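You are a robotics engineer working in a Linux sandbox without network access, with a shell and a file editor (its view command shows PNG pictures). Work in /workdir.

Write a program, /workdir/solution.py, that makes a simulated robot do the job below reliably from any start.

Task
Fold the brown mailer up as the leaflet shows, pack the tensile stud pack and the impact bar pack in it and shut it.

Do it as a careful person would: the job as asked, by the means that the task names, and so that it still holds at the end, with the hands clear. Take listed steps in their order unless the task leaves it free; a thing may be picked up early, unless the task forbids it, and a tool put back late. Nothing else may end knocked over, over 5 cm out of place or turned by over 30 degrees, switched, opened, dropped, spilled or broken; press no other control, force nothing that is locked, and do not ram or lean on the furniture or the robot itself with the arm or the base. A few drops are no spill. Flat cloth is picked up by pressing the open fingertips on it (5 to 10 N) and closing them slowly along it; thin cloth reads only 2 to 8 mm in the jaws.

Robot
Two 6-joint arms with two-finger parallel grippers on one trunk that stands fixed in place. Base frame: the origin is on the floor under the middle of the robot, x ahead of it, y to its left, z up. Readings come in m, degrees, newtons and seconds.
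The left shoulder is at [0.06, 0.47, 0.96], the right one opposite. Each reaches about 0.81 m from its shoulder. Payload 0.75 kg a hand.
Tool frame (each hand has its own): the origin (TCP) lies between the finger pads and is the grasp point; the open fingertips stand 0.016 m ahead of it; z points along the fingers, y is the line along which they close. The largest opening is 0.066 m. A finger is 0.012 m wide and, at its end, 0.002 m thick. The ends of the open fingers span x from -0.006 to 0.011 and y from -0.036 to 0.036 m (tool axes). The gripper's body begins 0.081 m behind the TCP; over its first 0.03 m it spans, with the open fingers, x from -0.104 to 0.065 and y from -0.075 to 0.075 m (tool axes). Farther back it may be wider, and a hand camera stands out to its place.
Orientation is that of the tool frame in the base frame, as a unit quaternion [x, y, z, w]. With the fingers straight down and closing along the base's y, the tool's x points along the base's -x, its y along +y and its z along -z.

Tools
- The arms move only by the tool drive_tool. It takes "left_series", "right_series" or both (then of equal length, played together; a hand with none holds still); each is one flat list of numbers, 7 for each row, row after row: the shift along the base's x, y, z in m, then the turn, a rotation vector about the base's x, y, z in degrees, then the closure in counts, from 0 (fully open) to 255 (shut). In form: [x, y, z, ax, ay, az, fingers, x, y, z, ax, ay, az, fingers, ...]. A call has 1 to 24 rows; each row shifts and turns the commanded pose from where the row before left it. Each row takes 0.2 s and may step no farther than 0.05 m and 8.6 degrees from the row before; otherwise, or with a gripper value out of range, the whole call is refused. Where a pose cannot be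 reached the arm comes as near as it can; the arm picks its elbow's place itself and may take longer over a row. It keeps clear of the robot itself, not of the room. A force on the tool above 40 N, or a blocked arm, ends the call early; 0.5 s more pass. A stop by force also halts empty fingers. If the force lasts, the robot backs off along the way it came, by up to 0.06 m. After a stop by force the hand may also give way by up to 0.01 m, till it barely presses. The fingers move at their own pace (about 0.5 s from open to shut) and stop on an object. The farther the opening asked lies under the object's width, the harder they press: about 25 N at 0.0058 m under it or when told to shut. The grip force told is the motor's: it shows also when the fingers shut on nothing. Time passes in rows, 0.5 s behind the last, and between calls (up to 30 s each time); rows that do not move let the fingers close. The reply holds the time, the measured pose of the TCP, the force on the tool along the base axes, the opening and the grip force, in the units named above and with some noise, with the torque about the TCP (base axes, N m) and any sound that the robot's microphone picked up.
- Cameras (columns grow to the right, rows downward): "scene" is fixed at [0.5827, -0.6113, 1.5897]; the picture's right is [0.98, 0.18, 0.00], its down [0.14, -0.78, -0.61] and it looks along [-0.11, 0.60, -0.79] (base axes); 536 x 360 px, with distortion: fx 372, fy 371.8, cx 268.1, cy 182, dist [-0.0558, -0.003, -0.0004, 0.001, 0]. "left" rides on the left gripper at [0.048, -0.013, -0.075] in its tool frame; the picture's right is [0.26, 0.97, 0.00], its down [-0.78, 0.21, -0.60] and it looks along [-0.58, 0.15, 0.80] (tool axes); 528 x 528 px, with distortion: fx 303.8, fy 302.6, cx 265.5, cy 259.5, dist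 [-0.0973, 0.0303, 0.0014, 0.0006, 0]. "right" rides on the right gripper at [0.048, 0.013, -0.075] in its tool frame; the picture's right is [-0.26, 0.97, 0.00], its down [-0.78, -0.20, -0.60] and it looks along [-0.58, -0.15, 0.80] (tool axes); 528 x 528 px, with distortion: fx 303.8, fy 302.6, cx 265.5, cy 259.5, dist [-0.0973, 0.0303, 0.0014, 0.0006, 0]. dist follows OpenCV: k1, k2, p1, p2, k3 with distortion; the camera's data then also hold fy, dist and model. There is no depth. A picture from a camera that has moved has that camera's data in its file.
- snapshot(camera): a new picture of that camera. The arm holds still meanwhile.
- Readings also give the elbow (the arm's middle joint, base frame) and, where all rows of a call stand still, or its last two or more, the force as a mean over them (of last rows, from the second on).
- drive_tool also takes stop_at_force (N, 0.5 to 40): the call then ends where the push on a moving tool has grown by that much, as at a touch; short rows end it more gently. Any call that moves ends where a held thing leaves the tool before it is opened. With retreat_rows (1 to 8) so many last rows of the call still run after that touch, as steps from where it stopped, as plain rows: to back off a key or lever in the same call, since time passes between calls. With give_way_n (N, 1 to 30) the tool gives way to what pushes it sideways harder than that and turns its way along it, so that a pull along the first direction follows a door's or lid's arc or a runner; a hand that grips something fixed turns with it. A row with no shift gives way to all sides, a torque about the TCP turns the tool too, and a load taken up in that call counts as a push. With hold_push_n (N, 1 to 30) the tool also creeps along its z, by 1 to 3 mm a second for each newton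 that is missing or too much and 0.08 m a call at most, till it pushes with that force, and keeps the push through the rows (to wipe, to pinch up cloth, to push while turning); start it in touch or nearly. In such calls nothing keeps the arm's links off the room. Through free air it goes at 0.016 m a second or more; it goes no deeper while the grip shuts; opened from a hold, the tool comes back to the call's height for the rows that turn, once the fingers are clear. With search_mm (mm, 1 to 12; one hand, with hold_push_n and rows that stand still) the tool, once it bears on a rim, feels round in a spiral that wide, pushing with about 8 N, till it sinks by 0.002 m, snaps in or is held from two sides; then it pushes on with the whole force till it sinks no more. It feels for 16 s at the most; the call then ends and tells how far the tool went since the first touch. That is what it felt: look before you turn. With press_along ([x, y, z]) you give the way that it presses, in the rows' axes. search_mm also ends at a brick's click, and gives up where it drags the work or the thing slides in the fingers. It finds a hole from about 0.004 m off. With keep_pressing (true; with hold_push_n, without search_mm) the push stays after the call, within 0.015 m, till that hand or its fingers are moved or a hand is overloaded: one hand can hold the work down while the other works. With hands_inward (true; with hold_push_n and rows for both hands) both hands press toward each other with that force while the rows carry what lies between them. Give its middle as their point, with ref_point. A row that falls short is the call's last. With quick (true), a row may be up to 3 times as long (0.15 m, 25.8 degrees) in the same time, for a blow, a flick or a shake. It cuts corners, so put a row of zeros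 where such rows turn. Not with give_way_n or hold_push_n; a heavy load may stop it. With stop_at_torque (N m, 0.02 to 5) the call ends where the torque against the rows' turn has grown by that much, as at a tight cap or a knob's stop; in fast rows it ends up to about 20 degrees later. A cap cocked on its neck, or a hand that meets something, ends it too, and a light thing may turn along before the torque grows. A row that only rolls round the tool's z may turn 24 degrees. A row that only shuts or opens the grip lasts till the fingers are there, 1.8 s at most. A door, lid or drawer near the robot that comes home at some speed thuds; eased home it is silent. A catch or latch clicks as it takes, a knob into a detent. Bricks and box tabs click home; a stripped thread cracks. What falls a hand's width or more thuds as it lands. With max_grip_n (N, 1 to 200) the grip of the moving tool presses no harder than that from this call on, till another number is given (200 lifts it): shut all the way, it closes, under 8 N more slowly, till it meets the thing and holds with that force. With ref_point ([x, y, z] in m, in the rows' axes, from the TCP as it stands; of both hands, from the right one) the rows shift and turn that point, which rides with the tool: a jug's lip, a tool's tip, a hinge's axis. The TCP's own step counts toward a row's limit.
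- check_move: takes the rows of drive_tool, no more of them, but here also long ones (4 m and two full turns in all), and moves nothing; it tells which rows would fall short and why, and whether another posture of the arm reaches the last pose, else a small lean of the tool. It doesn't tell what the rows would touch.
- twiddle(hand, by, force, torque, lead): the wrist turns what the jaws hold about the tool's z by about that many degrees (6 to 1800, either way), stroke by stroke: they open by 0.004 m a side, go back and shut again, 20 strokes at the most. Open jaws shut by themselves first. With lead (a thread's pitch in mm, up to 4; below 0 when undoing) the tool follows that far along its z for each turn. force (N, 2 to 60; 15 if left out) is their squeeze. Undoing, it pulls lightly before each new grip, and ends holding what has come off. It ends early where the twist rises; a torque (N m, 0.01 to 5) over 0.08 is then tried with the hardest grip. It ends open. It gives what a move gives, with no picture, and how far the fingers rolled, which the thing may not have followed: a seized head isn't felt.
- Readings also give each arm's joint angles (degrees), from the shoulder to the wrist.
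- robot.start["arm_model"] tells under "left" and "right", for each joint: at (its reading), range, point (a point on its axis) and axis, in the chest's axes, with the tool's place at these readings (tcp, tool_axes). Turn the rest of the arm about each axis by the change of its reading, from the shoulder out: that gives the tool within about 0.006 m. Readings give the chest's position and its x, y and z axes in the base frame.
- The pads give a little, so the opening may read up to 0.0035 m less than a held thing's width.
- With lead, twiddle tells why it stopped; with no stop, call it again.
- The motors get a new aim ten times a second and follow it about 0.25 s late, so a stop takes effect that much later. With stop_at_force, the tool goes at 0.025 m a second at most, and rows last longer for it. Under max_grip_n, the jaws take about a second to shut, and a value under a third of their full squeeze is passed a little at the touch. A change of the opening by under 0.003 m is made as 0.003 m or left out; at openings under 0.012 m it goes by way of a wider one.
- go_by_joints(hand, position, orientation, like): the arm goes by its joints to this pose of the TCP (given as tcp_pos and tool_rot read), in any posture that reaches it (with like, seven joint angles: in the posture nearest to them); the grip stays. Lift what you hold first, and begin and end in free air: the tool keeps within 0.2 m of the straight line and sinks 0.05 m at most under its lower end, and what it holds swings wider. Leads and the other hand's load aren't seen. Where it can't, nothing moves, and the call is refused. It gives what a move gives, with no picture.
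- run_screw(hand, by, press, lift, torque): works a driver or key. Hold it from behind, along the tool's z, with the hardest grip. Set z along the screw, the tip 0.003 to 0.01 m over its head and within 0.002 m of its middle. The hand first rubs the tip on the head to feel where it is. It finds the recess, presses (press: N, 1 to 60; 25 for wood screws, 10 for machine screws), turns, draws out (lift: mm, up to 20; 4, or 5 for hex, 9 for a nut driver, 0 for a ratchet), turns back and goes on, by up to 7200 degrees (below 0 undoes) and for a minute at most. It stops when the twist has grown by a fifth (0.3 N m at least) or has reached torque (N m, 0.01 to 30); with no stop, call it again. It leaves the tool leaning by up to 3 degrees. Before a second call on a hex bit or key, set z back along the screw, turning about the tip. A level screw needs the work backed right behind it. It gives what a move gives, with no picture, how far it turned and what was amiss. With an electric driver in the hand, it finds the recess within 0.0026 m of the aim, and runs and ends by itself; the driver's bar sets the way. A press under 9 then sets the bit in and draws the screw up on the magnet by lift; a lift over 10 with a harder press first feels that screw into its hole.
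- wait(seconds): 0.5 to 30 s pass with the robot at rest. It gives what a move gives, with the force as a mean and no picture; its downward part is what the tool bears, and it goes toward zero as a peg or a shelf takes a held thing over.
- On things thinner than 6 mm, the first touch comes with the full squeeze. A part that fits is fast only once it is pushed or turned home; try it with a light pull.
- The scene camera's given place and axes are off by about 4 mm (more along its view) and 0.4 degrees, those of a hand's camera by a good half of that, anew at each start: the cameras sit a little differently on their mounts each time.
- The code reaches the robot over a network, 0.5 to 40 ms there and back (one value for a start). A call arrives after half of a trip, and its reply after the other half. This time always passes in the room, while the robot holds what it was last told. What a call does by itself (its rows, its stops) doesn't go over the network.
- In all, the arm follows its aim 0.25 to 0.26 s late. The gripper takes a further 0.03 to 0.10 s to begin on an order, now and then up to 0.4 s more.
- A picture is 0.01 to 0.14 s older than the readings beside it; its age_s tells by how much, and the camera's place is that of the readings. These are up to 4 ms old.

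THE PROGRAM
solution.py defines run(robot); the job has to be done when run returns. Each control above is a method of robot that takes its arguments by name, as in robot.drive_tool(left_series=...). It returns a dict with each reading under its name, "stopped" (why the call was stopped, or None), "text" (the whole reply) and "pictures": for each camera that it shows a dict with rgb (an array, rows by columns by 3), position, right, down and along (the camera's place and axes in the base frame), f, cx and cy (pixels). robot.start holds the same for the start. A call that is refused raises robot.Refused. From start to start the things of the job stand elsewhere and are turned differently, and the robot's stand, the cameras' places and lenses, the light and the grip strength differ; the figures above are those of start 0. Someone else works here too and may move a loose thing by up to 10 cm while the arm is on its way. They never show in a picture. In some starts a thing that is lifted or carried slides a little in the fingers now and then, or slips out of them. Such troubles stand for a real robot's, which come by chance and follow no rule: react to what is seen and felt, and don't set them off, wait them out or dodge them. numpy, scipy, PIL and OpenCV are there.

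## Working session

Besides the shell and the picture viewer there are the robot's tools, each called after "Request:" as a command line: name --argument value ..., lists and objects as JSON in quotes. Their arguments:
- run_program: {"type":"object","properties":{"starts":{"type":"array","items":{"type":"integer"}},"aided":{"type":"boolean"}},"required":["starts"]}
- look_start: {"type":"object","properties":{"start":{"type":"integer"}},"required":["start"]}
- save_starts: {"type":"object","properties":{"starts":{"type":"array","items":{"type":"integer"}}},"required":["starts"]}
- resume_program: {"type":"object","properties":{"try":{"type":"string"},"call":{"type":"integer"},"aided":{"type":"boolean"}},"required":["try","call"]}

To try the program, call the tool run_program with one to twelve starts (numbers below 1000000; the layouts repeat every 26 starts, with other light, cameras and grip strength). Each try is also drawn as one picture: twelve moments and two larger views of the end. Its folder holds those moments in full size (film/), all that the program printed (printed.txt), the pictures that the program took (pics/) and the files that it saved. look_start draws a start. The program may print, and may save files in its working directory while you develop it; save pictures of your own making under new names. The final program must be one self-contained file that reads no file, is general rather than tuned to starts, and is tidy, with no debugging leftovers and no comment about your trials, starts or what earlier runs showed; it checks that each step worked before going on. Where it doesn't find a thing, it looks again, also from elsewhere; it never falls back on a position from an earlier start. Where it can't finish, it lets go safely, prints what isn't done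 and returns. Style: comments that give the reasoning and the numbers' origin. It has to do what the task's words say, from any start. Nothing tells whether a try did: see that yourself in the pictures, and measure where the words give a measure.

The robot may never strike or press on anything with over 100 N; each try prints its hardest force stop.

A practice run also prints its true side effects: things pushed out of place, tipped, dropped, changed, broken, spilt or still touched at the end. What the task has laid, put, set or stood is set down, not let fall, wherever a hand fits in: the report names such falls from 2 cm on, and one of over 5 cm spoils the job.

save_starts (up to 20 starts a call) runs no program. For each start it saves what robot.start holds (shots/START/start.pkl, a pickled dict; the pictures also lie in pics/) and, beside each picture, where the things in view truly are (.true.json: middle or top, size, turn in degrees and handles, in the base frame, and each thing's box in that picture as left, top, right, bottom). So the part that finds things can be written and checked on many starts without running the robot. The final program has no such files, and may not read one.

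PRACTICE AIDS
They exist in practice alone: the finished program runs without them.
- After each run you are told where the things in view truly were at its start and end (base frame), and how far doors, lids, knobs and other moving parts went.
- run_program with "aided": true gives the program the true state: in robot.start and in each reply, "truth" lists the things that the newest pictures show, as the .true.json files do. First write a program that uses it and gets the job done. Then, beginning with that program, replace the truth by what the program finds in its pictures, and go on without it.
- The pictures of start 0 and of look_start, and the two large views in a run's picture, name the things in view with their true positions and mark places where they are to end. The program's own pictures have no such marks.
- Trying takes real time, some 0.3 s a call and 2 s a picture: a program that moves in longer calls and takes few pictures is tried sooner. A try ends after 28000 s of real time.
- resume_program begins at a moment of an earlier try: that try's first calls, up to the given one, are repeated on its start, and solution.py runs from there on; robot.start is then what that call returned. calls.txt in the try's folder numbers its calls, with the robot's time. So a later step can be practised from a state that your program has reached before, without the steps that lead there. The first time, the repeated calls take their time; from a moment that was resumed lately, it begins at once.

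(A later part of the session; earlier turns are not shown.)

```bash
cd /workdir && cat dev/plan2.py dev/stage.py dev/job.py
```

```text
def spin(axis,deg):
    K=np.cross(np.eye(3),axis); t=np.radians(deg)[...,None,None]; return np.eye(3)+np.sin(t)*K+(1-np.cos(t))*(K@K)
def arc(c,r,th,out,up=EZ,off=0.):
    t=np.radians(th); e=np.cos(t)*out+np.sin(t)*up; n=np.sin(t)*out-np.cos(t)*up; return np.asarray(c,float)+r*e+off*n
def place(x,y,yaw): return pose(rot([0,0,yaw]),[x,y,741.4])
class Reach:
    def __init__(s,ch):
        T,p,a=ch.fk(np.zeros(6),True); s.ch=ch; s.S=p[1]; s.a=a; s.R0=T[:3,:3]; s.w=ap(inv(T),p[4]); s.er=np.cross(a[1],EZ)
        s.L=np.linalg.norm([p[2]-p[1],p[4]-p[2]],axis=1); s.p0=[np.arctan2(-d[2],d@s.er) for d in(p[2]-p[1],p[4]-p[2])]
        s.E=np.column_stack([a[3],a[4],np.cross(a[3],a[4])])
    def __call__(s,T):
        W=T[:,:3,:3]@s.w+T[:,:3,3]; d=W-s.S; x,y=d@s.er,d@s.a[1]; az=np.degrees(np.arctan2(y,x)); r=np.hypot(x,y); D=np.hypot(r,d[:,2]); l1,l2=s.L
        pit=np.arctan2(-d[:,2],r); p1=pit-np.arccos(np.clip((D*D+l1*l1-l2*l2)/(2*D*l1),-1,1)); p2=pit+np.arccos(np.clip((D*D+l2*l2-l1*l1)/(2*D*l2),-1,1))
        q2=np.degrees(p1-s.p0[0]); q23=np.degrees(p2-s.p0[1]); A=spin(EZ,az); M=s.E.T@np.swapaxes(A@spin(s.a[1],q23),1,2)@T[:,:3,:3]@s.R0.T@s.E
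        q=np.column_stack([az*s.a[0][2],q2,q23-q2,*np.degrees([np.arctan2(M[:,1,0],-M[:,2,0]),np.arccos(np.clip(M[:,0,0],-1,1)),np.arctan2(M[:,0,1],M[:,0,2])])])
        elbow=s.S+l1*(np.cos(p1)[:,None]*(A@s.er)-np.sin(p1)[:,None]*EZ)
        return q,W,elbow,l1+l2-D
FINGER=np.array([(4.5,1.5,12,4),(4.5,4,-2,9),(2,9,-22,15),(-12,13,-46,15),(12,13,-46,15),(0,13,-66,20)],float)
BODY=np.array([(0,y,-88,24) for y in(-56,-20,20,56)]+[(48,0,-77,22),(-45,0,-108,30),(-78,0,-108,30),(0,0,-120,34),(0,0,-160,36),(0,0,-200,36)],float)
FOREARM=np.array([.17,.34,.5,.67,.84,1]); RAD=np.r_[FINGER[:,3],FINGER[:,3],BODY[:,3],[32]*6]; NF=2*len(FINGER)
BOXES=np.array([(0,0,-87.5,25,75,12.5),(45,0,-77,20,28,15),(-64.5,0,-110,39.5,28,29.5),(0,0,-165,32,36,65)],np.float32)
CORNERS=np.array([(x,y,16.) for x in(0,9.5) for y in(-2,2)])
def balls(a,T,w):
    q,W,E,slack=Reach(a.ch)(T); F=FINGER[:,:3]+[0,w/2,0]; C=np.vstack([F,F*[1,-1,1],BODY[:,:3]])
    return np.concatenate([C@np.swapaxes(T[:,:3,:3],1,2)+T[:,None,:3,3],W[:,None]+(E-W)[:,None]*FOREARM[:,None]],1),q,slack
def gap_box(P,T,half,rad=RAD):
    d=abs((P-T[:3,3])@T[:3,:3])-half; return np.linalg.norm(np.maximum(d,0),axis=-1)+np.minimum(d.max(-1),0)-rad
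def hand_gaps(T,w,P):
    """least distances of the points P from the fingers and from the gripper's body, for each pose"""
    if not len(P): return np.full((2,len(T)),99.)
    P=P[np.linalg.norm(P-T[:,:3,3].mean(0),axis=1)<290]
    if not len(P): return np.full((2,len(T)),99.)
    R=T[:,:3,:3].astype(np.float32); P=(P-T[0,:3,3]).astype(np.float32); o=np.einsum('ni,nij->jn',T[:,:3,3]-T[0,:3,3],T[:,:3,:3]).astype(np.float32)
    x,y,z=[R[:,:,k]@P.T-o[k][:,None] for k in range(3)]; y=abs(y); t=y-np.float32(w/2); a=16-z; f=np.maximum(-t,-a)
    for g in((t-2-.39*a)/1.073,(x-10-.27*a)/1.036,(-x-.5-.42*a)/1.085,np.maximum(t,abs(x))-27,a-97): np.maximum(f,g,out=f)
    body=np.min([np.maximum(np.maximum(abs(x-c[0])-c[3],y-c[4]),abs(z-c[2])-c[5]).min(1) for c in BOXES],0)
    return np.array([f.min(1),body])
def panel_points(poly,step=7.,grid=16.):
    P=[a+(b-a)*u for a,b in zip(poly,np.roll(poly,-1,0)) for u in np.arange(0,1,1/np.ceil(np.linalg.norm(b-a)/step))]; lo,hi=poly.min(0),poly.max(0)
    P+=[(x,y) for x in np.arange(lo[0]+grid/2,hi[0],grid) for y in np.arange(lo[1]+grid/2,hi[1],grid) if cv2.pointPolygonTest(poly.astype(np.float32),(x,y),True)>4]
    return np.c_[P,np.zeros(len(P))]
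CLOUD={n:panel_points(p['poly']) for n,p in PANELS.items()}
def card(B,ang,names=HINGES):
    T=panel_poses(np.eye(4),ang); P=np.vstack([np.zeros((0,3))]+[ap(T[n],CLOUD[n]) for n in names]); return ap(B,P[P[:,2]>4])
PLATE=(pose(p=[30,0,800]),np.array([150,600,30.]))
EASY=dict(mount=30,elbow=10,reach=30,limit=12,wrist=20,plate=25,table=15,things=25,hands=35,body=25,finger=9,touch=12)
def penalty(m): return sum(10*(np.maximum(1-v/EASY[k],0))**2+100*(v<-5*(k=='finger')) for k,v in m.items())
def margins(b,h,T,w,cloud,touch=(),avoid=None,keep=None,things=None,f=np.zeros(3)):
    a=b.A[h]; P,q,slack=balls(a,T,w); lim=a.ch.lim; qq=q-a.off
    m=dict(mount=(np.linalg.norm(P[:,:-3,:2]-SH[h][:2],axis=2)-RAD[:-3]).min(1)-80,elbow=160-q[:,2],reach=slack-12,limit=np.minimum(qq-lim[:,0],lim[:,1]-qq).min(1)-2,wrist=q[:,4]-10,plate=np.min([gap_box(P+u*f,*PLATE).min(1) for u in(0,1)[:1+f.any()]],0)-3-b.shy,table=(P[:,NF:,2]-RAD[NF:]).min(1)-b.B0[2,3])
    things=(standing(b)+lying(b) if b.things else ()) if things is None else things
    if things: m['things']=np.min([gap_box(P,*t).min(1) for t in things],0)
    k=np.arange(len(T))
    def prune(n):
        nonlocal k,m,P
        if keep is not None and len(k)>n: i=np.argsort(penalty(m)+keep[k])[:n]; k=k[i]; P=P[i]; m={n_:v[i] for n_,v in m.items()}
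    prune(1500)
    if avoid is None: o=b.A[OTHER[h]]; avoid=swept(o,[(o.goal,o.width)])
    if len(avoid):
        Q=P.reshape(-1,3); d=np.sqrt(np.maximum((Q*Q).sum(1)[:,None]+(avoid[:,:3]**2).sum(1)-2*Q@avoid[:,:3].T,0))-avoid[:,3]; m['hands']=(d.min(1).reshape(len(P),-1)-RAD).min(1)-b.shy/2
    prune(900); f,body=hand_gaps(T[k],w,cloud)-1.4; ft,bt=hand_gaps(T[k],w,touch)-1.4
    m.update(finger=f,body=np.minimum(body,bt)-2,touch=ft+12)
    return m,q[k],k
OTHER=dict(left='right',right='left')
def swept(a,poses):
    S=np.vstack([np.c_[balls(a,T[None],w)[0][0],RAD] for T,w in poses]); return S[np.unique(np.round(S/[14,14,14,6]),axis=0,return_index=True)[1]]
def all_orientations(top=72,step=9,roll=15):
    R=[]
    for l in range(0,top+1,step):
        n=max(1,round(360*np.sin(np.radians(l))/step))
        for az in np.arange(n)*360/n: R.append(rot(hor(az+90)*l)@spin(EZ,np.arange(0,360,roll))@DOWN)
    return np.concatenate(R)
ANY=all_orientations()
def tilted(out,lean,side,flip): return rot(np.cross(EZ,out)*lean)@rot(out*side)@frame(-EZ,out*flip)
class At:
    """one waypoint with its choice of tool orientations, in the box frame"""
    def __init__(s,p,R=ANY,w=0.,pt=TIP,n=None,cost=0.,ang={},touch=(),skip=(),back=0.,f=(0,0,0),things=None,B=None):
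        s.R=R=np.asarray(R); s.w=w; s.ang=ang; s.touch=touch; s.skip=skip; s.f=np.asarray(f,float); s.things=things; s.cost=cost+np.zeros(len(R)); s.pt=np.broadcast_to(np.asarray(pt,float),(len(R),3))
        s.p=np.asarray(p,float)-back*R[:,:,2]
        if n is not None: s.p=s.p-np.outer((np.einsum('nij,kj,i->nk',R,CORNERS-TIP,n)).max(1),n)
        s.T=np.tile(np.eye(4),(len(R),1,1)); s.T[:,:3,:3]=R; s.T[:,:3,3]=s.p-np.einsum('nij,nj->ni',R,s.pt); s.B=B
class Way:
    """the chosen pose of a waypoint"""
    @property
    def T(s): return (s.b.B0 if s.B is None else s.B)@s.local
    def __init__(s,b,at,i): s.b=b; s.B=at.B; s.local=at.T[i]; s.R=at.R[i]; s.p=at.p[i]; s.pt=at.pt[i]; s.w=at.w; s.f=at.f; s.ang=at.ang; s.i=i
def plan(b,h,S,tag='',avoid=None,extra=(),turn=30.,stiff=1.,strict=True,same=False):
    """the chain of orientations through the waypoints S that keeps best clear and turns least"""
    def scene(s):
        B=b.B0 if s.B is None else s.B; ang={**b.ang,**s.ang}; names=[n for n in HINGES if n not in s.touch and n not in s.skip]
        M=b.B0 if B is I4 else B; return B,np.vstack([card(M,ang,names),*extra]),card(M,ang,s.touch)
    push=lambda s:b.B0[:3,:3]@s.f*(np.linalg.norm(s.f)>11); C=[scene(s) for s in S]; L=[]; picks=[]
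    if same:
        bound=sum(penalty(margins(b,h,B@s.T,s.w,(),(),(),None,s.things,push(s))[0])+s.cost for s,(B,_,_) in zip(S,C)); order=np.argsort(bound); total=np.inf
        for k in np.array_split(order,len(order)//400+1):
            if bound[k[0]]>=min(total,150) and picks: break
            M=[margins(b,h,B@s.T[k],s.w,cloud,touch,avoid,None,s.things,push(s)) for s,(B,cloud,touch) in zip(S,C)]; c=sum(penalty(m)+s.cost[k] for s,(m,_,_) in zip(S,M))+sum(200*(abs(u[1]-v[1]).max(1)>60) for u,v in zip(M,M[1:])); i=c.argmin()
            if c[i]<total: total=c[i]; picks=[(k[i],q[i],{n:v[i] for n,v in m.items()}) for m,q,_ in M]
    else:
        for s,(B,cloud,touch) in zip(S,C):
            m,q,k=margins(b,h,B@s.T,s.w,cloud,touch,avoid,s.cost,s.things,push(s)); c=penalty(m)+s.cost[k]; R=s.R[k].reshape(-1,9); prev=None
            if L:
                c0,q0,R0=L[-1][:3]; d=np.degrees(np.arccos(np.clip((R@R0.T-1)/2,-1,1))); dq=np.max([abs(q[:,j,None]-q0[:,j]) for j in(3,5)],0)
                t=c0+200*(dq>60)+stiff*(d/12)**2+(dq/40)**2+200*(d>turn); prev=t.argmin(1); c=c+t.min(1)
            L.append((c,q,R,prev,k,m))
        i=L[-1][0].argmin(); total=L[-1][0][i]
        for c,q,R,prev,k,m in L[::-1]:
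            picks.insert(0,(k[i],q[i],{n:v[i] for n,v in m.items()})); i=i if prev is None else prev[i]
    out=[]; low={}
    for s,(B,_,_),(i,q,m) in zip(S,C,picks):
        out.append(Way(b,s,i)); out[-1].q=q; out[-1].low={n:round(v) for n,v in m.items() if v<EASY[n]*.6}
        for n,v in m.items(): low[n]=min(low.get(n,99),v)
    b.last=total; b.low={k:round(v) for k,v in low.items() if v<EASY[k]*.6}
    if tag: log('plan',tag,h,round(total),b.low)
    if strict and total>=100+10*len(S): raise Stop()
    return out
def travel(b,h,T,w=None,v=55.,extra=()):
    if b.A[h].lost: b.sync(h)
    a=b.A[h]; rc=Reach(a.ch); q0=a.qd+a.off; q1=a.ch.ik(T,rc(T[None])[0][0])[0]; cloud=np.vstack([card(b.B0,b.ang),*extra]); w0=a.width; w=w0 if w is None else w; best=None
    def lifted(T,z,pull):
        p=T[:3,3]; return rc(pose(T[:3,:3],p+[0,0,z]+pull*unit((SH[h]-p)*[1,1,0]))[None])[0][0]
    for cost,z,pull in((0,0,0),(1,60,0),(2,60,80),(2.5,130,40),(3,130,140),(4,200,120),(4.5,60,200),(5,260,200)):
        K=[q0,q1] if z==0 else [q0,lifted(a.goal,z,pull),lifted(T,z,pull),q1]; Q=[]
        for qa,qb in zip(K,K[1:]):
            n=int((abs(qb-qa)*[1.9,1.9,1.5,1.2,1.2,1]).max()/(v/5)*1.3)+1; Q+=list(qa+(qb-qa)*((np.arange(n)+1)/n)[:,None])
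        m,*_=margins(b,h,np.array([a.ch.fk(q) for q in Q]),max(w,w0),cloud); m['body']=np.minimum(m['body'],m.pop('finger')); c=penalty(m).max()+cost
        if not best or c<best[0]: best=(c,Q,m)
        if best[0]<=cost+.5: break
    if best[0]>8: log('travel',h,{k:round(x.min()) for k,x in best[2].items() if x.min()<EASY[k]*.6})
    a.g=cnt(w); rows=[]
    Q=[q0]+best[1]
    for q in Q[1:-1]+[Q[-2]+(Q[-1]-Q[-2])*u for u in(.55,.85,1)]:
        q=q-a.off; A,C=a.ch.fk(a.qd),a.ch.fk(q); n=int(max(np.linalg.norm((A-C)[:3,3])/40,np.linalg.norm(rv(A[:3,:3].T@C[:3,:3]))/7))+1; qa=a.qd
        rows+=[a.rowq(qa+(q-qa)*(k+1)/n) for k in range(n)]
    b.drive({h:rows}); a.learn()
def over(v,lo,hi): return np.maximum(np.maximum(lo-v,v-hi),0)
STAGE=dict(via=lambda x,y,a:(over(x,260,395)/10)**2+(over(y,10,200)/10)**2,
    loosen=lambda x,y,a:0*x,
    back=lambda x,y,a:(over(x,240,385)/10)**2+(over(y,10,235)/10)**2+(over(a,-66,-8)/3)**2,
    front=lambda x,y,a:(over(x,335,390)/8)**2+(over(y,10,210)/12)**2+(over(a,-66,-46)/3)**2+(over(x+y+3*a,0,344)/15)**2,
    sides=lambda x,y,a:(over(x,345,385)/10)**2+(over(y,25,120)/10)**2+(over(a,-94,-85)/2)**2,
    close=lambda x,y,a:(over(x,365,385)/12)**2+(over(y,35,62)/10)**2+(over(a,-88,-80)/3)**2)
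def pose_row(T): return V(*T[:2,3],yaw_of(T))[None]
def footprint(ang):
    T=panel_poses(I4,ang); P=np.vstack([ap(T[n],panel_points(PANELS[n]['poly'],18.,999.)) for n in NAMES]); return P[P[:,2]<25]*[1,1,0]
def laid(X,P):
    c,s=np.cos(np.radians(X[:,2:])),np.sin(np.radians(X[:,2:])); return np.stack([X[:,:1]+c*P[:,0]-s*P[:,1],X[:,1:2]+s*P[:,0]+c*P[:,1],0*c*P[:,0]+750],-1)
def board_gap(b,X,P): Q=laid(X,P); return np.min([gap_box(Q,T,h+EZ*20,0).min(1) for T,h in lying(b)],0)
def plate_gap(X,wall):
    P=np.vstack([card(I4,{wall:t},[wall[0]+'earL']) for t in range(30,150,6)]); P=P[P[:,2]>27]; return laid(X,P[cv2.convexHull(P[:,:2].astype(np.float32),returnPoints=False)[:,0]])[...,0].min(1)-180
def pose_cost(b,X,stage):
    """how badly the mailer lies at X (rows of x, y, yaw) for a stage"""
    on_mat=lambda *P:ap(inv(b.mat),laid(X,V(*P)))[...,:2]; c=STAGE[stage](*X.T)
    c=c+(over(on_mat((98,-61),(-98,-61))[...,1].min(1),-265,999)/15)**2+(over(on_mat((60,0),(-60,0))[...,1].min(1),-215,999)/10)**2+(over(abs(on_mat((0,0))[:,0]).max(1),0,160)/25)**2
    rim=lambda *P:(abs(abs(on_mat(*P)).max(2)-193)<11).sum(1)*1.5
    if stage=='loosen':
        P=[(x,-120) for x in(75,40,-40,-75)]; Q=laid(X,V(*P)); c=(np.minimum((over(on_mat(*P)[...,1],-999,-221)/3)**2,7)+(over(Q[...,0]-.3*np.maximum(Q[...,1],0),205,999)/5)**2).min(1)+np.minimum(pose_cost(b,X,'back'),8)
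    elif stage=='back': c=c+(over(on_mat((-112,225))[:,0,1],-999,118)/5)**2+(over(plate_gap(X,'back'),-8,999)/10)**2+(over(np.linalg.norm(laid(X,V((-112,225)))[:,0,:2]-SH['left'][:2],axis=1),240,999)/10)**2
    else: c=c+(over(on_mat((-137,140),(137,140))[...,1].max(1),-999,215 if stage=='front' else 170)/10)**2
    if stage=='front': c=c+(over(plate_gap(X,'front'),8,999)/2)**2+(over(board_gap(b,X,V((80,-135))),25,999)/8)**2
    if stage=='sides': c=c+rim((222,0),(-222,0))+(over(board_gap(b,X,V((235,0))),30,999)/10)**2
    return c
LOW,STEP,SIZE=V(235,5,-98),V(10,10,4),(18,24,23)
def choose_pose(b,stages,shunned):
    """where the mailer should lie for the first of these stages (and the later ones, if that costs little), and the way there"""
    X0=V(*b.B0[:2,3],yaw_of(b.B0)); P=footprint(b.ang); X=LOW+STEP*np.indices(SIZE).reshape(3,-1).T; gap0=board_gap(b,X0[None],P)[0]
    gap=np.concatenate([board_gap(b,x,P) for x in np.array_split(X,20)]); least=min(gap0-1.5,10)
    far=lambda A,B:np.linalg.norm((A-B)*[1,1,2.5],axis=-1); cost=lambda X:pose_cost(b,X,stages[0])+sum(np.minimum(pose_cost(b,X,s),3)*.6 for s in stages[1:])+sum(c*np.exp(-(far(X,pose_row(T))/30)**2) for T,c in shunned)
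    c=cost(X)+(over(gap,20,999)/8)**2+100*(gap<5)+2+far(X,X0)/150; stay=cost(X0[None])[0]+(over(gap0,12,999)/8)**2*(b.ang['back']>60)
    def clear(A,B):
        Q=A+(B-A)*np.linspace(.1,1,10)[:,None,None]; return ndimage.map_coordinates(gap.reshape(SIZE),np.moveaxis((Q-LOW)/STEP,-1,0),order=1,mode='nearest').min(0)>=least
    M=X[clear(X0,X)&(pose_cost(b,X,'via')<2)]
    for i in np.argsort(c)[:300]:
        if c[i]>=stay: break
        if clear(X0,X[i][None])[0]: return [place(*X[i])]
        via=M[clear(M,X[i])]
        if len(via): return [place(*via[(far(via,X0)+far(via,X[i])).argmin()]),place(*X[i])]
    return []
def rest_height(b,p):
    """the height of the middle of a pack that lies flat at p"""
    inside=lambda T,*half:(abs(ap(inv(T),p)[:2])<half).all()
    return b.B0[2,3]+(15.1 if inside(b.board,75,100) else 9.9 if inside(b.B0,92,60) else 7.1 if inside(b.mat,200,200) else 5.1)
def pack_view(b,P,earlier):
    a=b.R; p=P.T[:3,3]; T,q,c=view_poses(b,'right',p,(200,250,300),90); D=(T@a.HE)[:,:3,3]-p; far=np.linalg.norm(D,axis=1); c=c+far/40+(np.linalg.norm(D[:,:2],axis=1)/D[:,2])**2*3+abs(q-a.qd).max(1)/50
    for cam in earlier: c=c+over(np.linalg.norm(D/far[:,None]-unit(cam.T[:3,3]-p),axis=1),.4,9)*25
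    travel(b,'right',T[c.argmin()],66); b.take(b.r.wait(seconds=.5)); return b.snap('right')
STOW=pose(DOWN,[280,-520,1020])
def whereabouts(b,P):
    """where to look for a pack that isn't where it was last seen"""
    travel(b,'right',STOW); L=P.label(); L.T[2,3]=b.B0[2,3]+12; X=grid((230,760,5),(-420,300,5),(0,180,8)); m=ap(inv(b.mat),X*[1,1,0]); search(L,b.snap('scene'),X[(m[:,0]<560)&(m[:,1]<150)],3,24); yield L.T
    for u in(0,.5,1): yield interp(b.board,b.B0,u)
def see_pack(b,P):
    cams=[]; found=False; elsewhere=whereabouts(b,P)
    for k in range(7):
        if k>1 and not found: P.T=next(elsewhere,b.board).copy(); P.seen=False; cams=[]
        P.T[2,3]=rest_height(b,P.T[:3,3]); cam=pack_view(b,P,cams); cams.append(cam); see_board(b,cam); L=P.label()
        if not P.seen or search(L,cam,near(L.T,36,3,36,4),2.5,32)<.5: search(L,cam,near(P.T,130,4,88,5),2.5,24)
        L.T[2,3]=rest_height(b,L.T[:3,3]); score=search(L,cam,near(L.T,12,1.5,6,2),2.5,32); share=refine(L,[cam],(5,5,.5,.3,.3,4),(5,3,2,2)); found=score>.3 and share>.42
        if b.truth:
            t=b.truth[P.name]; T=pose(rot(EZ*t['yaw']),np.array(t['centre'])*1000); dump((cam,P.name,T),f'pack_{b.n}.pkl'); log('  see',P.name[:3],k,'%.2f %.2f'%(score,share),T[:3,3].round(),t['yaw'],t['tilt'],'err',(L.T-T)[:3,3].round(1),round(wrap(yaw_of(L.T)-t['yaw'],180),1),'in box',ap(inv(b.B()),T[:3,3]).round(),round(wrap(t['yaw']-yaw_of(b.B()),180)))
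        else: log('  see',P.name[:3],k,'%.2f %.2f'%(score,share),L.T[:3,3].round(),round(yaw_of(L.T)))
        if found:
            moved=np.linalg.norm((L.T-P.T)[:2,3]); P.T=pose(rot(EZ*yaw_of(L.T)),L.T[:3,3]); P.seen=True
            if moved<70 and share>.7-.1*k: return
    raise Stop()
def nudge(b,W):
    R=Hand(b,'right'); R.arrive(W[:2]); R.say('above'); R.follow(W[2:4],v=20); R.say('on'); R.follow(W[4:-2],v=30); R.say('nudged'); R.follow(W[-2:],v=60)
def in_hand(b,P):
    """looks whether the pack is where it should be before or between the fingers, and corrects its pose"""
    cam=b.snap('right'); L=P.label(); share=refine(L,[cam],(4,4,1.5,3,3,3),(25,16,10,6,3,2)); D=L.T-P.T; log('  held %.2f'%share,L.count,round(b.R.w),D[:3,3].round(1),rv(L.T[:3,:3]@P.T[:3,:3].T).round(1),*[('true',(np.array(b.truth[P.name]['centre'])*1000-L.T[:3,3]).round(1),b.truth[P.name]['tilt'])]*bool(b.truth)); dump((cam,P.name,P.T),f'held_{b.n}.pkl')
    if share>.45: P.T=L.T
    return share>.45
def carry(b,P,W):
    R=Hand(b,'right'); R.arrive(W[:2]); T0=P.T; seen=in_hand(b,P); d=(P.T-T0)[:3,3]*[1,1,0]; P.T=pose(p=d)@T0; need(seen and np.linalg.norm(d)<10); X=pose(p=d); held=lambda:abs(R.a.w-P.size[1])<5
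    if W[2].w<66: b.grip('right',cnt(W[2].w),2)
    R.go(X@W[2].T,v=80); b.settle('right'); need(np.linalg.norm((R.a.T-R.a.goal)[:3,3])<7); pinch(b,'right',10); R.say('grip'); need(held()); y=b.R.T[:3,1]*[1,1,0]; P.T=pose(p=y*(y@(b.R.T-P.T)[:3,3]))@P.T; rel=inv(b.R.T)@P.T
    def check(): P.T=b.R.T@rel; need(held()); in_hand(b,P); return inv(b.R.T)@P.T
    b.carrying=True
    try:
        R.go(X@W[3].T,v=60); rel=check(); R.go(*[w.T for w in W[4:10]],v=120); b.settle('right'); R.say('over'); rel=check(); R.go(W[10].T,v=100); R.go(W[11].T,v=20,hold=1,free=False); R.say('down')
    except (Stop,RuntimeError):
        b.grip('right',255,2); k=3+np.argmin([np.linalg.norm((w.T-R.a.T)[:3,3]) for w in W[3:10]])
        if held(): R.go(*[w.T for w in W[k:3:-1]],X@W[3].T,X@W[2].T,v=60,free=False)
        raise
    finally: b.carrying=False; T=b.R.T@rel; P.T=pose(rot(EZ*yaw_of(T)),T[:3,3])
    release(b,'right',P.size[1]+7); R.go(W[12].T,v=40)
def push_back(b,P):
    """two fingers side by side slide the pack squarely against the back wall"""
    R=Hand(b,'right'); T=inv(b.B0)@P.T; x=np.clip(T[0,3],-25,25); a=np.radians(wrap(yaw_of(T),180)); y=T[1,3]-21/np.cos(a)-24*abs(np.tan(a))
    U=np.array([rot(EX*l)@rot(EY*t)@frame(-EZ,EX*f) for l in range(-20,31,5) for t in(-4,0,4) for f in(1,-1)])
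    W=R.plan([At((x,*p),U,44,n=EY,cost=(U[:,0,2]*20)**2,things=standing(b)) for p in((y-3,90),(y-6,36),(y-6,9),(16,9),(5,40),(0,90))],'push',turn=20)
    R.arrive(W[:3]); R.follow(W[3:4],v=25,hold=1); R.say('pushed'); R.follow(W[4:],free=True); P.T=b.B0@pose(p=[x,38,10])
def in_box(b,P): p=ap(inv(b.B0),P.cloud); return (abs(p[:,:2])<(96,67)).all() and p[:,2].max()<42
def fetch(b,P,G,o):
    """packs the pack if the mailer is ready for it; before that, only brings it to where it can be taken then"""
    R=Hand(b,'right'); travel(b,'left',PARK['left']); kind=None
    for k in range(7):
        see_pack(b,P)
        if len(b.latched)==2 and in_box(b,P):
            if P is b.packs[0] and ap(inv(b.B0),P.cloud)[:,1].min()<12.5 and P.pushes<3: P.pushes+=1; push_back(b,P); continue
            P.packed=True; return
        if not o.packed and (kind is None or kind in('nudge','drag') or Q is o): see_pack(b,o)
        kind,Q,W,T,c,low=choose_move(b,P,G,[o]); log('move',kind,Q.name,round(c),low,T[:3,3].round(),round(yaw_of(T))); need(c<200)
        if kind=='in' and len(b.latched)<2: P.handy=True; return
        if kind=='nudge': nudge(b,W); Q.T=T; continue
        carry(b,Q,W); Q.moves+=1; R.go(R.T(R.aim+EZ*70))
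def wings(b):
    L,R=Hand(b,'left'),Hand(b,'right'); L.names=R.names=('wingL','wingR','lid','back','tuck')
    def let_go(s,sx): release(b,s.h); p=s.aim-s.R[:,2]*30; s.go(s.T(p),s.T(p+(sx*35,0,10)),s.T(p+(sx*45,0,70)),v=60)
    WL=L.plan(wing_way(b,'L',b.ang['lid']),'wing',avoid=(),same=True); WR=R.plan(wing_way(b,'R',-2),'wing',avoid=(),same=True)
    L.arrive(WL[:2]); glance(b,'right'); L.follow(WL[2:3],80,free=True); b.settle('left'); pinch(b,'left'); L.say('pinched'); L.follow(WL[3:6],v=40); b.ang['lid']=-2; L.say('up',True)
    R.arrive(WR[:3]); pinch(b,'right'); R.say('pinched')
    b.go(left=[w.T for w in WL[6:16]],right=[w.T for w in WR[6:16]],v=40,w=25,free=False); b.ang.update(lid=46,wingL=90,wingR=90); L.dwell(10); let_go(L,-1); L.say('L free',True)
    W=L.plan(lid_way(b,-10,75,(47,54,61,68)),'lid'); L.arrive(W[:2]); L.follow(W[2:3],v=25,hold=2); let_go(R,1); R.say('R free',True)
    L.follow(W[3:],v=40,hold=2); L.dwell(25); L.say('held',True); b.ang['lid']=52; L.follow(W[-2:0:-1],loaded=False,v=50); L.leave(); look(b,lid=(-10,75),tuck=(-14,14),wingL=(0,96,4),wingR=(0,96,4))
def tuck(b):
    L,R=Hand(b,'left'),Hand(b,'right'); L.names=R.names=('wingL','wingR','lid','back','tuck'); ang=dict(b.ang); T=[]
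    if ang['tuck']<35 or ang['lid']>=56: T=R.plan(tuck_way(b,'R'),'tuck',avoid=(),same=True); b.ang.update(T[-1].ang)
    C=R.plan(corner_way(b,1),'corner',avoid=(),same=True); b.ang=ang
    S=L.plan(backstop_way(b),'stop',avoid=volume(b,'right',T+C),same=True); L.arrive(S[:2]); glance(b,'right'); L.follow(S[2:],v=20,hold=1); L.say('stop'); b.holder=('left',0)
    if T:
        R.arrive(T[:3]); pinch(b,'right'); R.say('pinched'); R.follow(T[4:10],w=30); R.say('bent',True)
        R.dwell(10); R.follow(T[10:12]); release(b,'right'); b.ang.update(T[-1].ang); R.follow(T[13:],v=60,free=True); L.follow(S[1:2],free=True); R.look(lid=(30,70),tuck=(0,80)); L.follow(S[2:],v=20,hold=1); L.say('stop'); b.mark('creased')
    C=R.plan(corner_way(b,1),'corner',same=True); R.arrive(C[:2]); B=b.B0; seat=L.p[1]; x=O
    for i,w in enumerate(C[2:]):
        b.B0=B; give=max(L.p[1]-seat,0); b.B0=B@pose(p=EY*give); x=R.trace([w],v=30,tag=f'corner{i} {give:.1f} ',x=x)
    R.dwell(15); R.say('dwelt',True); b.ang.update(lid=73,tuck=100); R.leave(); L.leave(); look(b,lid=(40,94),tuck=(20,116,3))
def lower_lid(b):
    L=Hand(b,'left'); L.names=('lid',); W=L.plan(lid_way(b,-10,75,np.linspace(b.ang['lid'],72,4)),'lid'); L.arrive(W[:2]); glance(b,'right'); L.follow(W[2:],v=40,hold=2); L.dwell(25); L.say('held',True)
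    b.ang['lid']=50; L.follow(W[-2:0:-1],loaded=False,v=50); L.leave(); look(b,lid=(20,75),tuck=(-14,14))
def press_home(b):
    L=Hand(b,'left'); L.names=('wingL','wingR','lid','back','tuck','front')
    W=L.plan(lid_way(b,0,95,(b.ang['lid'],82,91),4),'lid'); L.arrive(W[:2]); L.follow(W[2:],v=25,hold=2)
    L.to(L.p,f=-EZ*8,hold=3); L.dwell(25); b.ang.update(lid=91,tuck=89); b.pressed=True; L.leave(); look(b,lid=(60,96,1))
STAGES=['loosen','back','front','sides','close']
def rehearse(b,stage,X):
    """the planners' worst cost for a stage with the mailer at X"""
    c=copy.copy(b); c.B0=X; c.A={h:copy.copy(a) for h,a in b.A.items()}
    for h,a in c.A.items(): a.qd=Reach(a.ch)(PARK[h][None])[0][0]-a.off
    def cost(h,S,**k): plan(c,h,S,avoid=(),strict=False,**k); return c.last
    if stage=='loosen': return front_pry(c)[0]
    if stage=='back': return max(cost('left',heave_way(6,0)),cost('left',back_way(c,dict(back=38,lid=0))))
    if stage=='front': return front_sweep(c,c.ang['front'])[0]*.8
    if stage=='sides': return max([0]+[cost('right' if n[-1]=='R' else 'left',ear_way(c,n)) for n in('bearR','fearR','bearL','fearL') if c.ang[n]<75])
    return 0
def position(b,stage):
    shunned=[]; moves=0
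    while moves<5:
        W=choose_pose(b,STAGES[STAGES.index(stage):],shunned); X=W[-1] if W else b.B0
        if len(shunned)<7 and not any(np.allclose(X,T) for T,_ in shunned):
            c=rehearse(b,stage,X)
            if c>70: log('shun',stage,pose_row(X).round(),round(c)); shunned.append((X,min(c-50,200)/6)); continue
        if not W: break
        log('position',stage,[(*map(round,T[:2,3]),round(yaw_of(T))) for T in W]); (move_box if b.ang['back']>60 else shift)(b,W[0]); moves+=1
def withdraw(b):
    b.holder=None
    def free(s,way):
        s.a.qd=s.a.q.copy(); s.a.f=O; attempt(b.drive,{s.h:[s.a.send()]})
        if s.a.pinching: release(b,s.h,min(66,s.a.w+12))
        s.leave(way)
    stuck=[Hand(b,h) for h in HANDS]
    for way in(None,None,(0,0,60)): stuck=[s for s in stuck if not attempt(free,s,way)]
    D=b.busy and b.busy[0][:5]=='outer' and Side(b.busy[0][-1])
    if D and b.ang[b.busy[0]]>80: how=dict(either=(D.rolled,D.sprung))
    else: how={n:(b.ang[n]-40,b.ang[n]+40,3) for n in b.busy}
    need(any(attempt(look,b,slack=18,**how) for _ in range(3)))
def step(b,name,stage,busy,done,op,tries=4,needed=True):
    tried=False; b.ease=1.; b.shy=0
    for k in range(tries):
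        if done(): break
        tried=True; b.mark(name); log('=====',name,k)
        try: b.busy=(); stage and position(b,stage); b.busy=busy; op()
        except (Stop,RuntimeError): log('FAILED',*where()); withdraw(b)
    tried and log('DONE' if done() else 'GAVE UP',name,{k:round(v) for k,v in (b.true or b.ang).items() if k in busy or k in('front','back','lid')}); need(done() or not needed)
def job(b,last=''):
    A=lambda n:b.ang[n]; eared=lambda:max(A(e+k) for e in('fear','bear') for k in'LR')>40; T,I=b.packs
    steps=[('loosen','loosen',('front',),lambda:A('front')>7,lambda:loosen_front(b)),('back','back',('back','lid'),lambda:A('back')>70 or eared(),lambda:raise_back(b)),('front','front',('front',),lambda:A('front')>72 or eared(),lambda:raise_front(b))]
    steps+=[('ears'+k,'sides',('fear'+k,'bear'+k),lambda k=k:min(A('fear'+k),A('bear'+k))>=75,lambda k=k:fold_ears(b,k)) for k in'RL']+[('side'+k,'sides',Side(k).names,lambda k=k:k in b.latched,lambda k=k:latch_side(b,k)) for k in'RL']
    get={T:lambda:fetch(b,T,pose(p=[0,-5,10]),I),I:lambda:fetch(b,I,pose(rot(EZ*90),[30,-19,10]),T)}
    steps=[('ready '+P.name[:3],None,(),lambda P=P:P.handy or A('back')>30,get[P],2,False) for P in sorted(b.packs,key=lambda P:np.linalg.norm(P.T[:3,3]-SH['right']))]+steps
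    steps+=[(P.name[:3],'close',(),lambda P=P:P.packed,get[P]) for P in b.packs]
    steps+=[('wings','close',('lid','wingL','wingR'),lambda:A('lid')>25 and min(A('wingL'),A('wingR'))>70,lambda:(look(b),wings(b))),('lid','close',('lid',),lambda:A('lid')>42,lambda:lower_lid(b),2,False),('tuck','close',('lid','tuck'),lambda:A('tuck')>80,lambda:tuck(b)),('press','close',('lid',),lambda:b.pressed and A('lid')+A('back')>177,lambda:press_home(b))]
    for s in steps:
        step(b,*s)
        if s[0]==last: break
    b.mark('end')
def begin(robot):
    b=Bot(robot); survey(b); b.packs=[Pack(n,b.board.copy()) for n in KINDS]
    for P in b.packs: see_pack(b,P)
    look(b); return b
```

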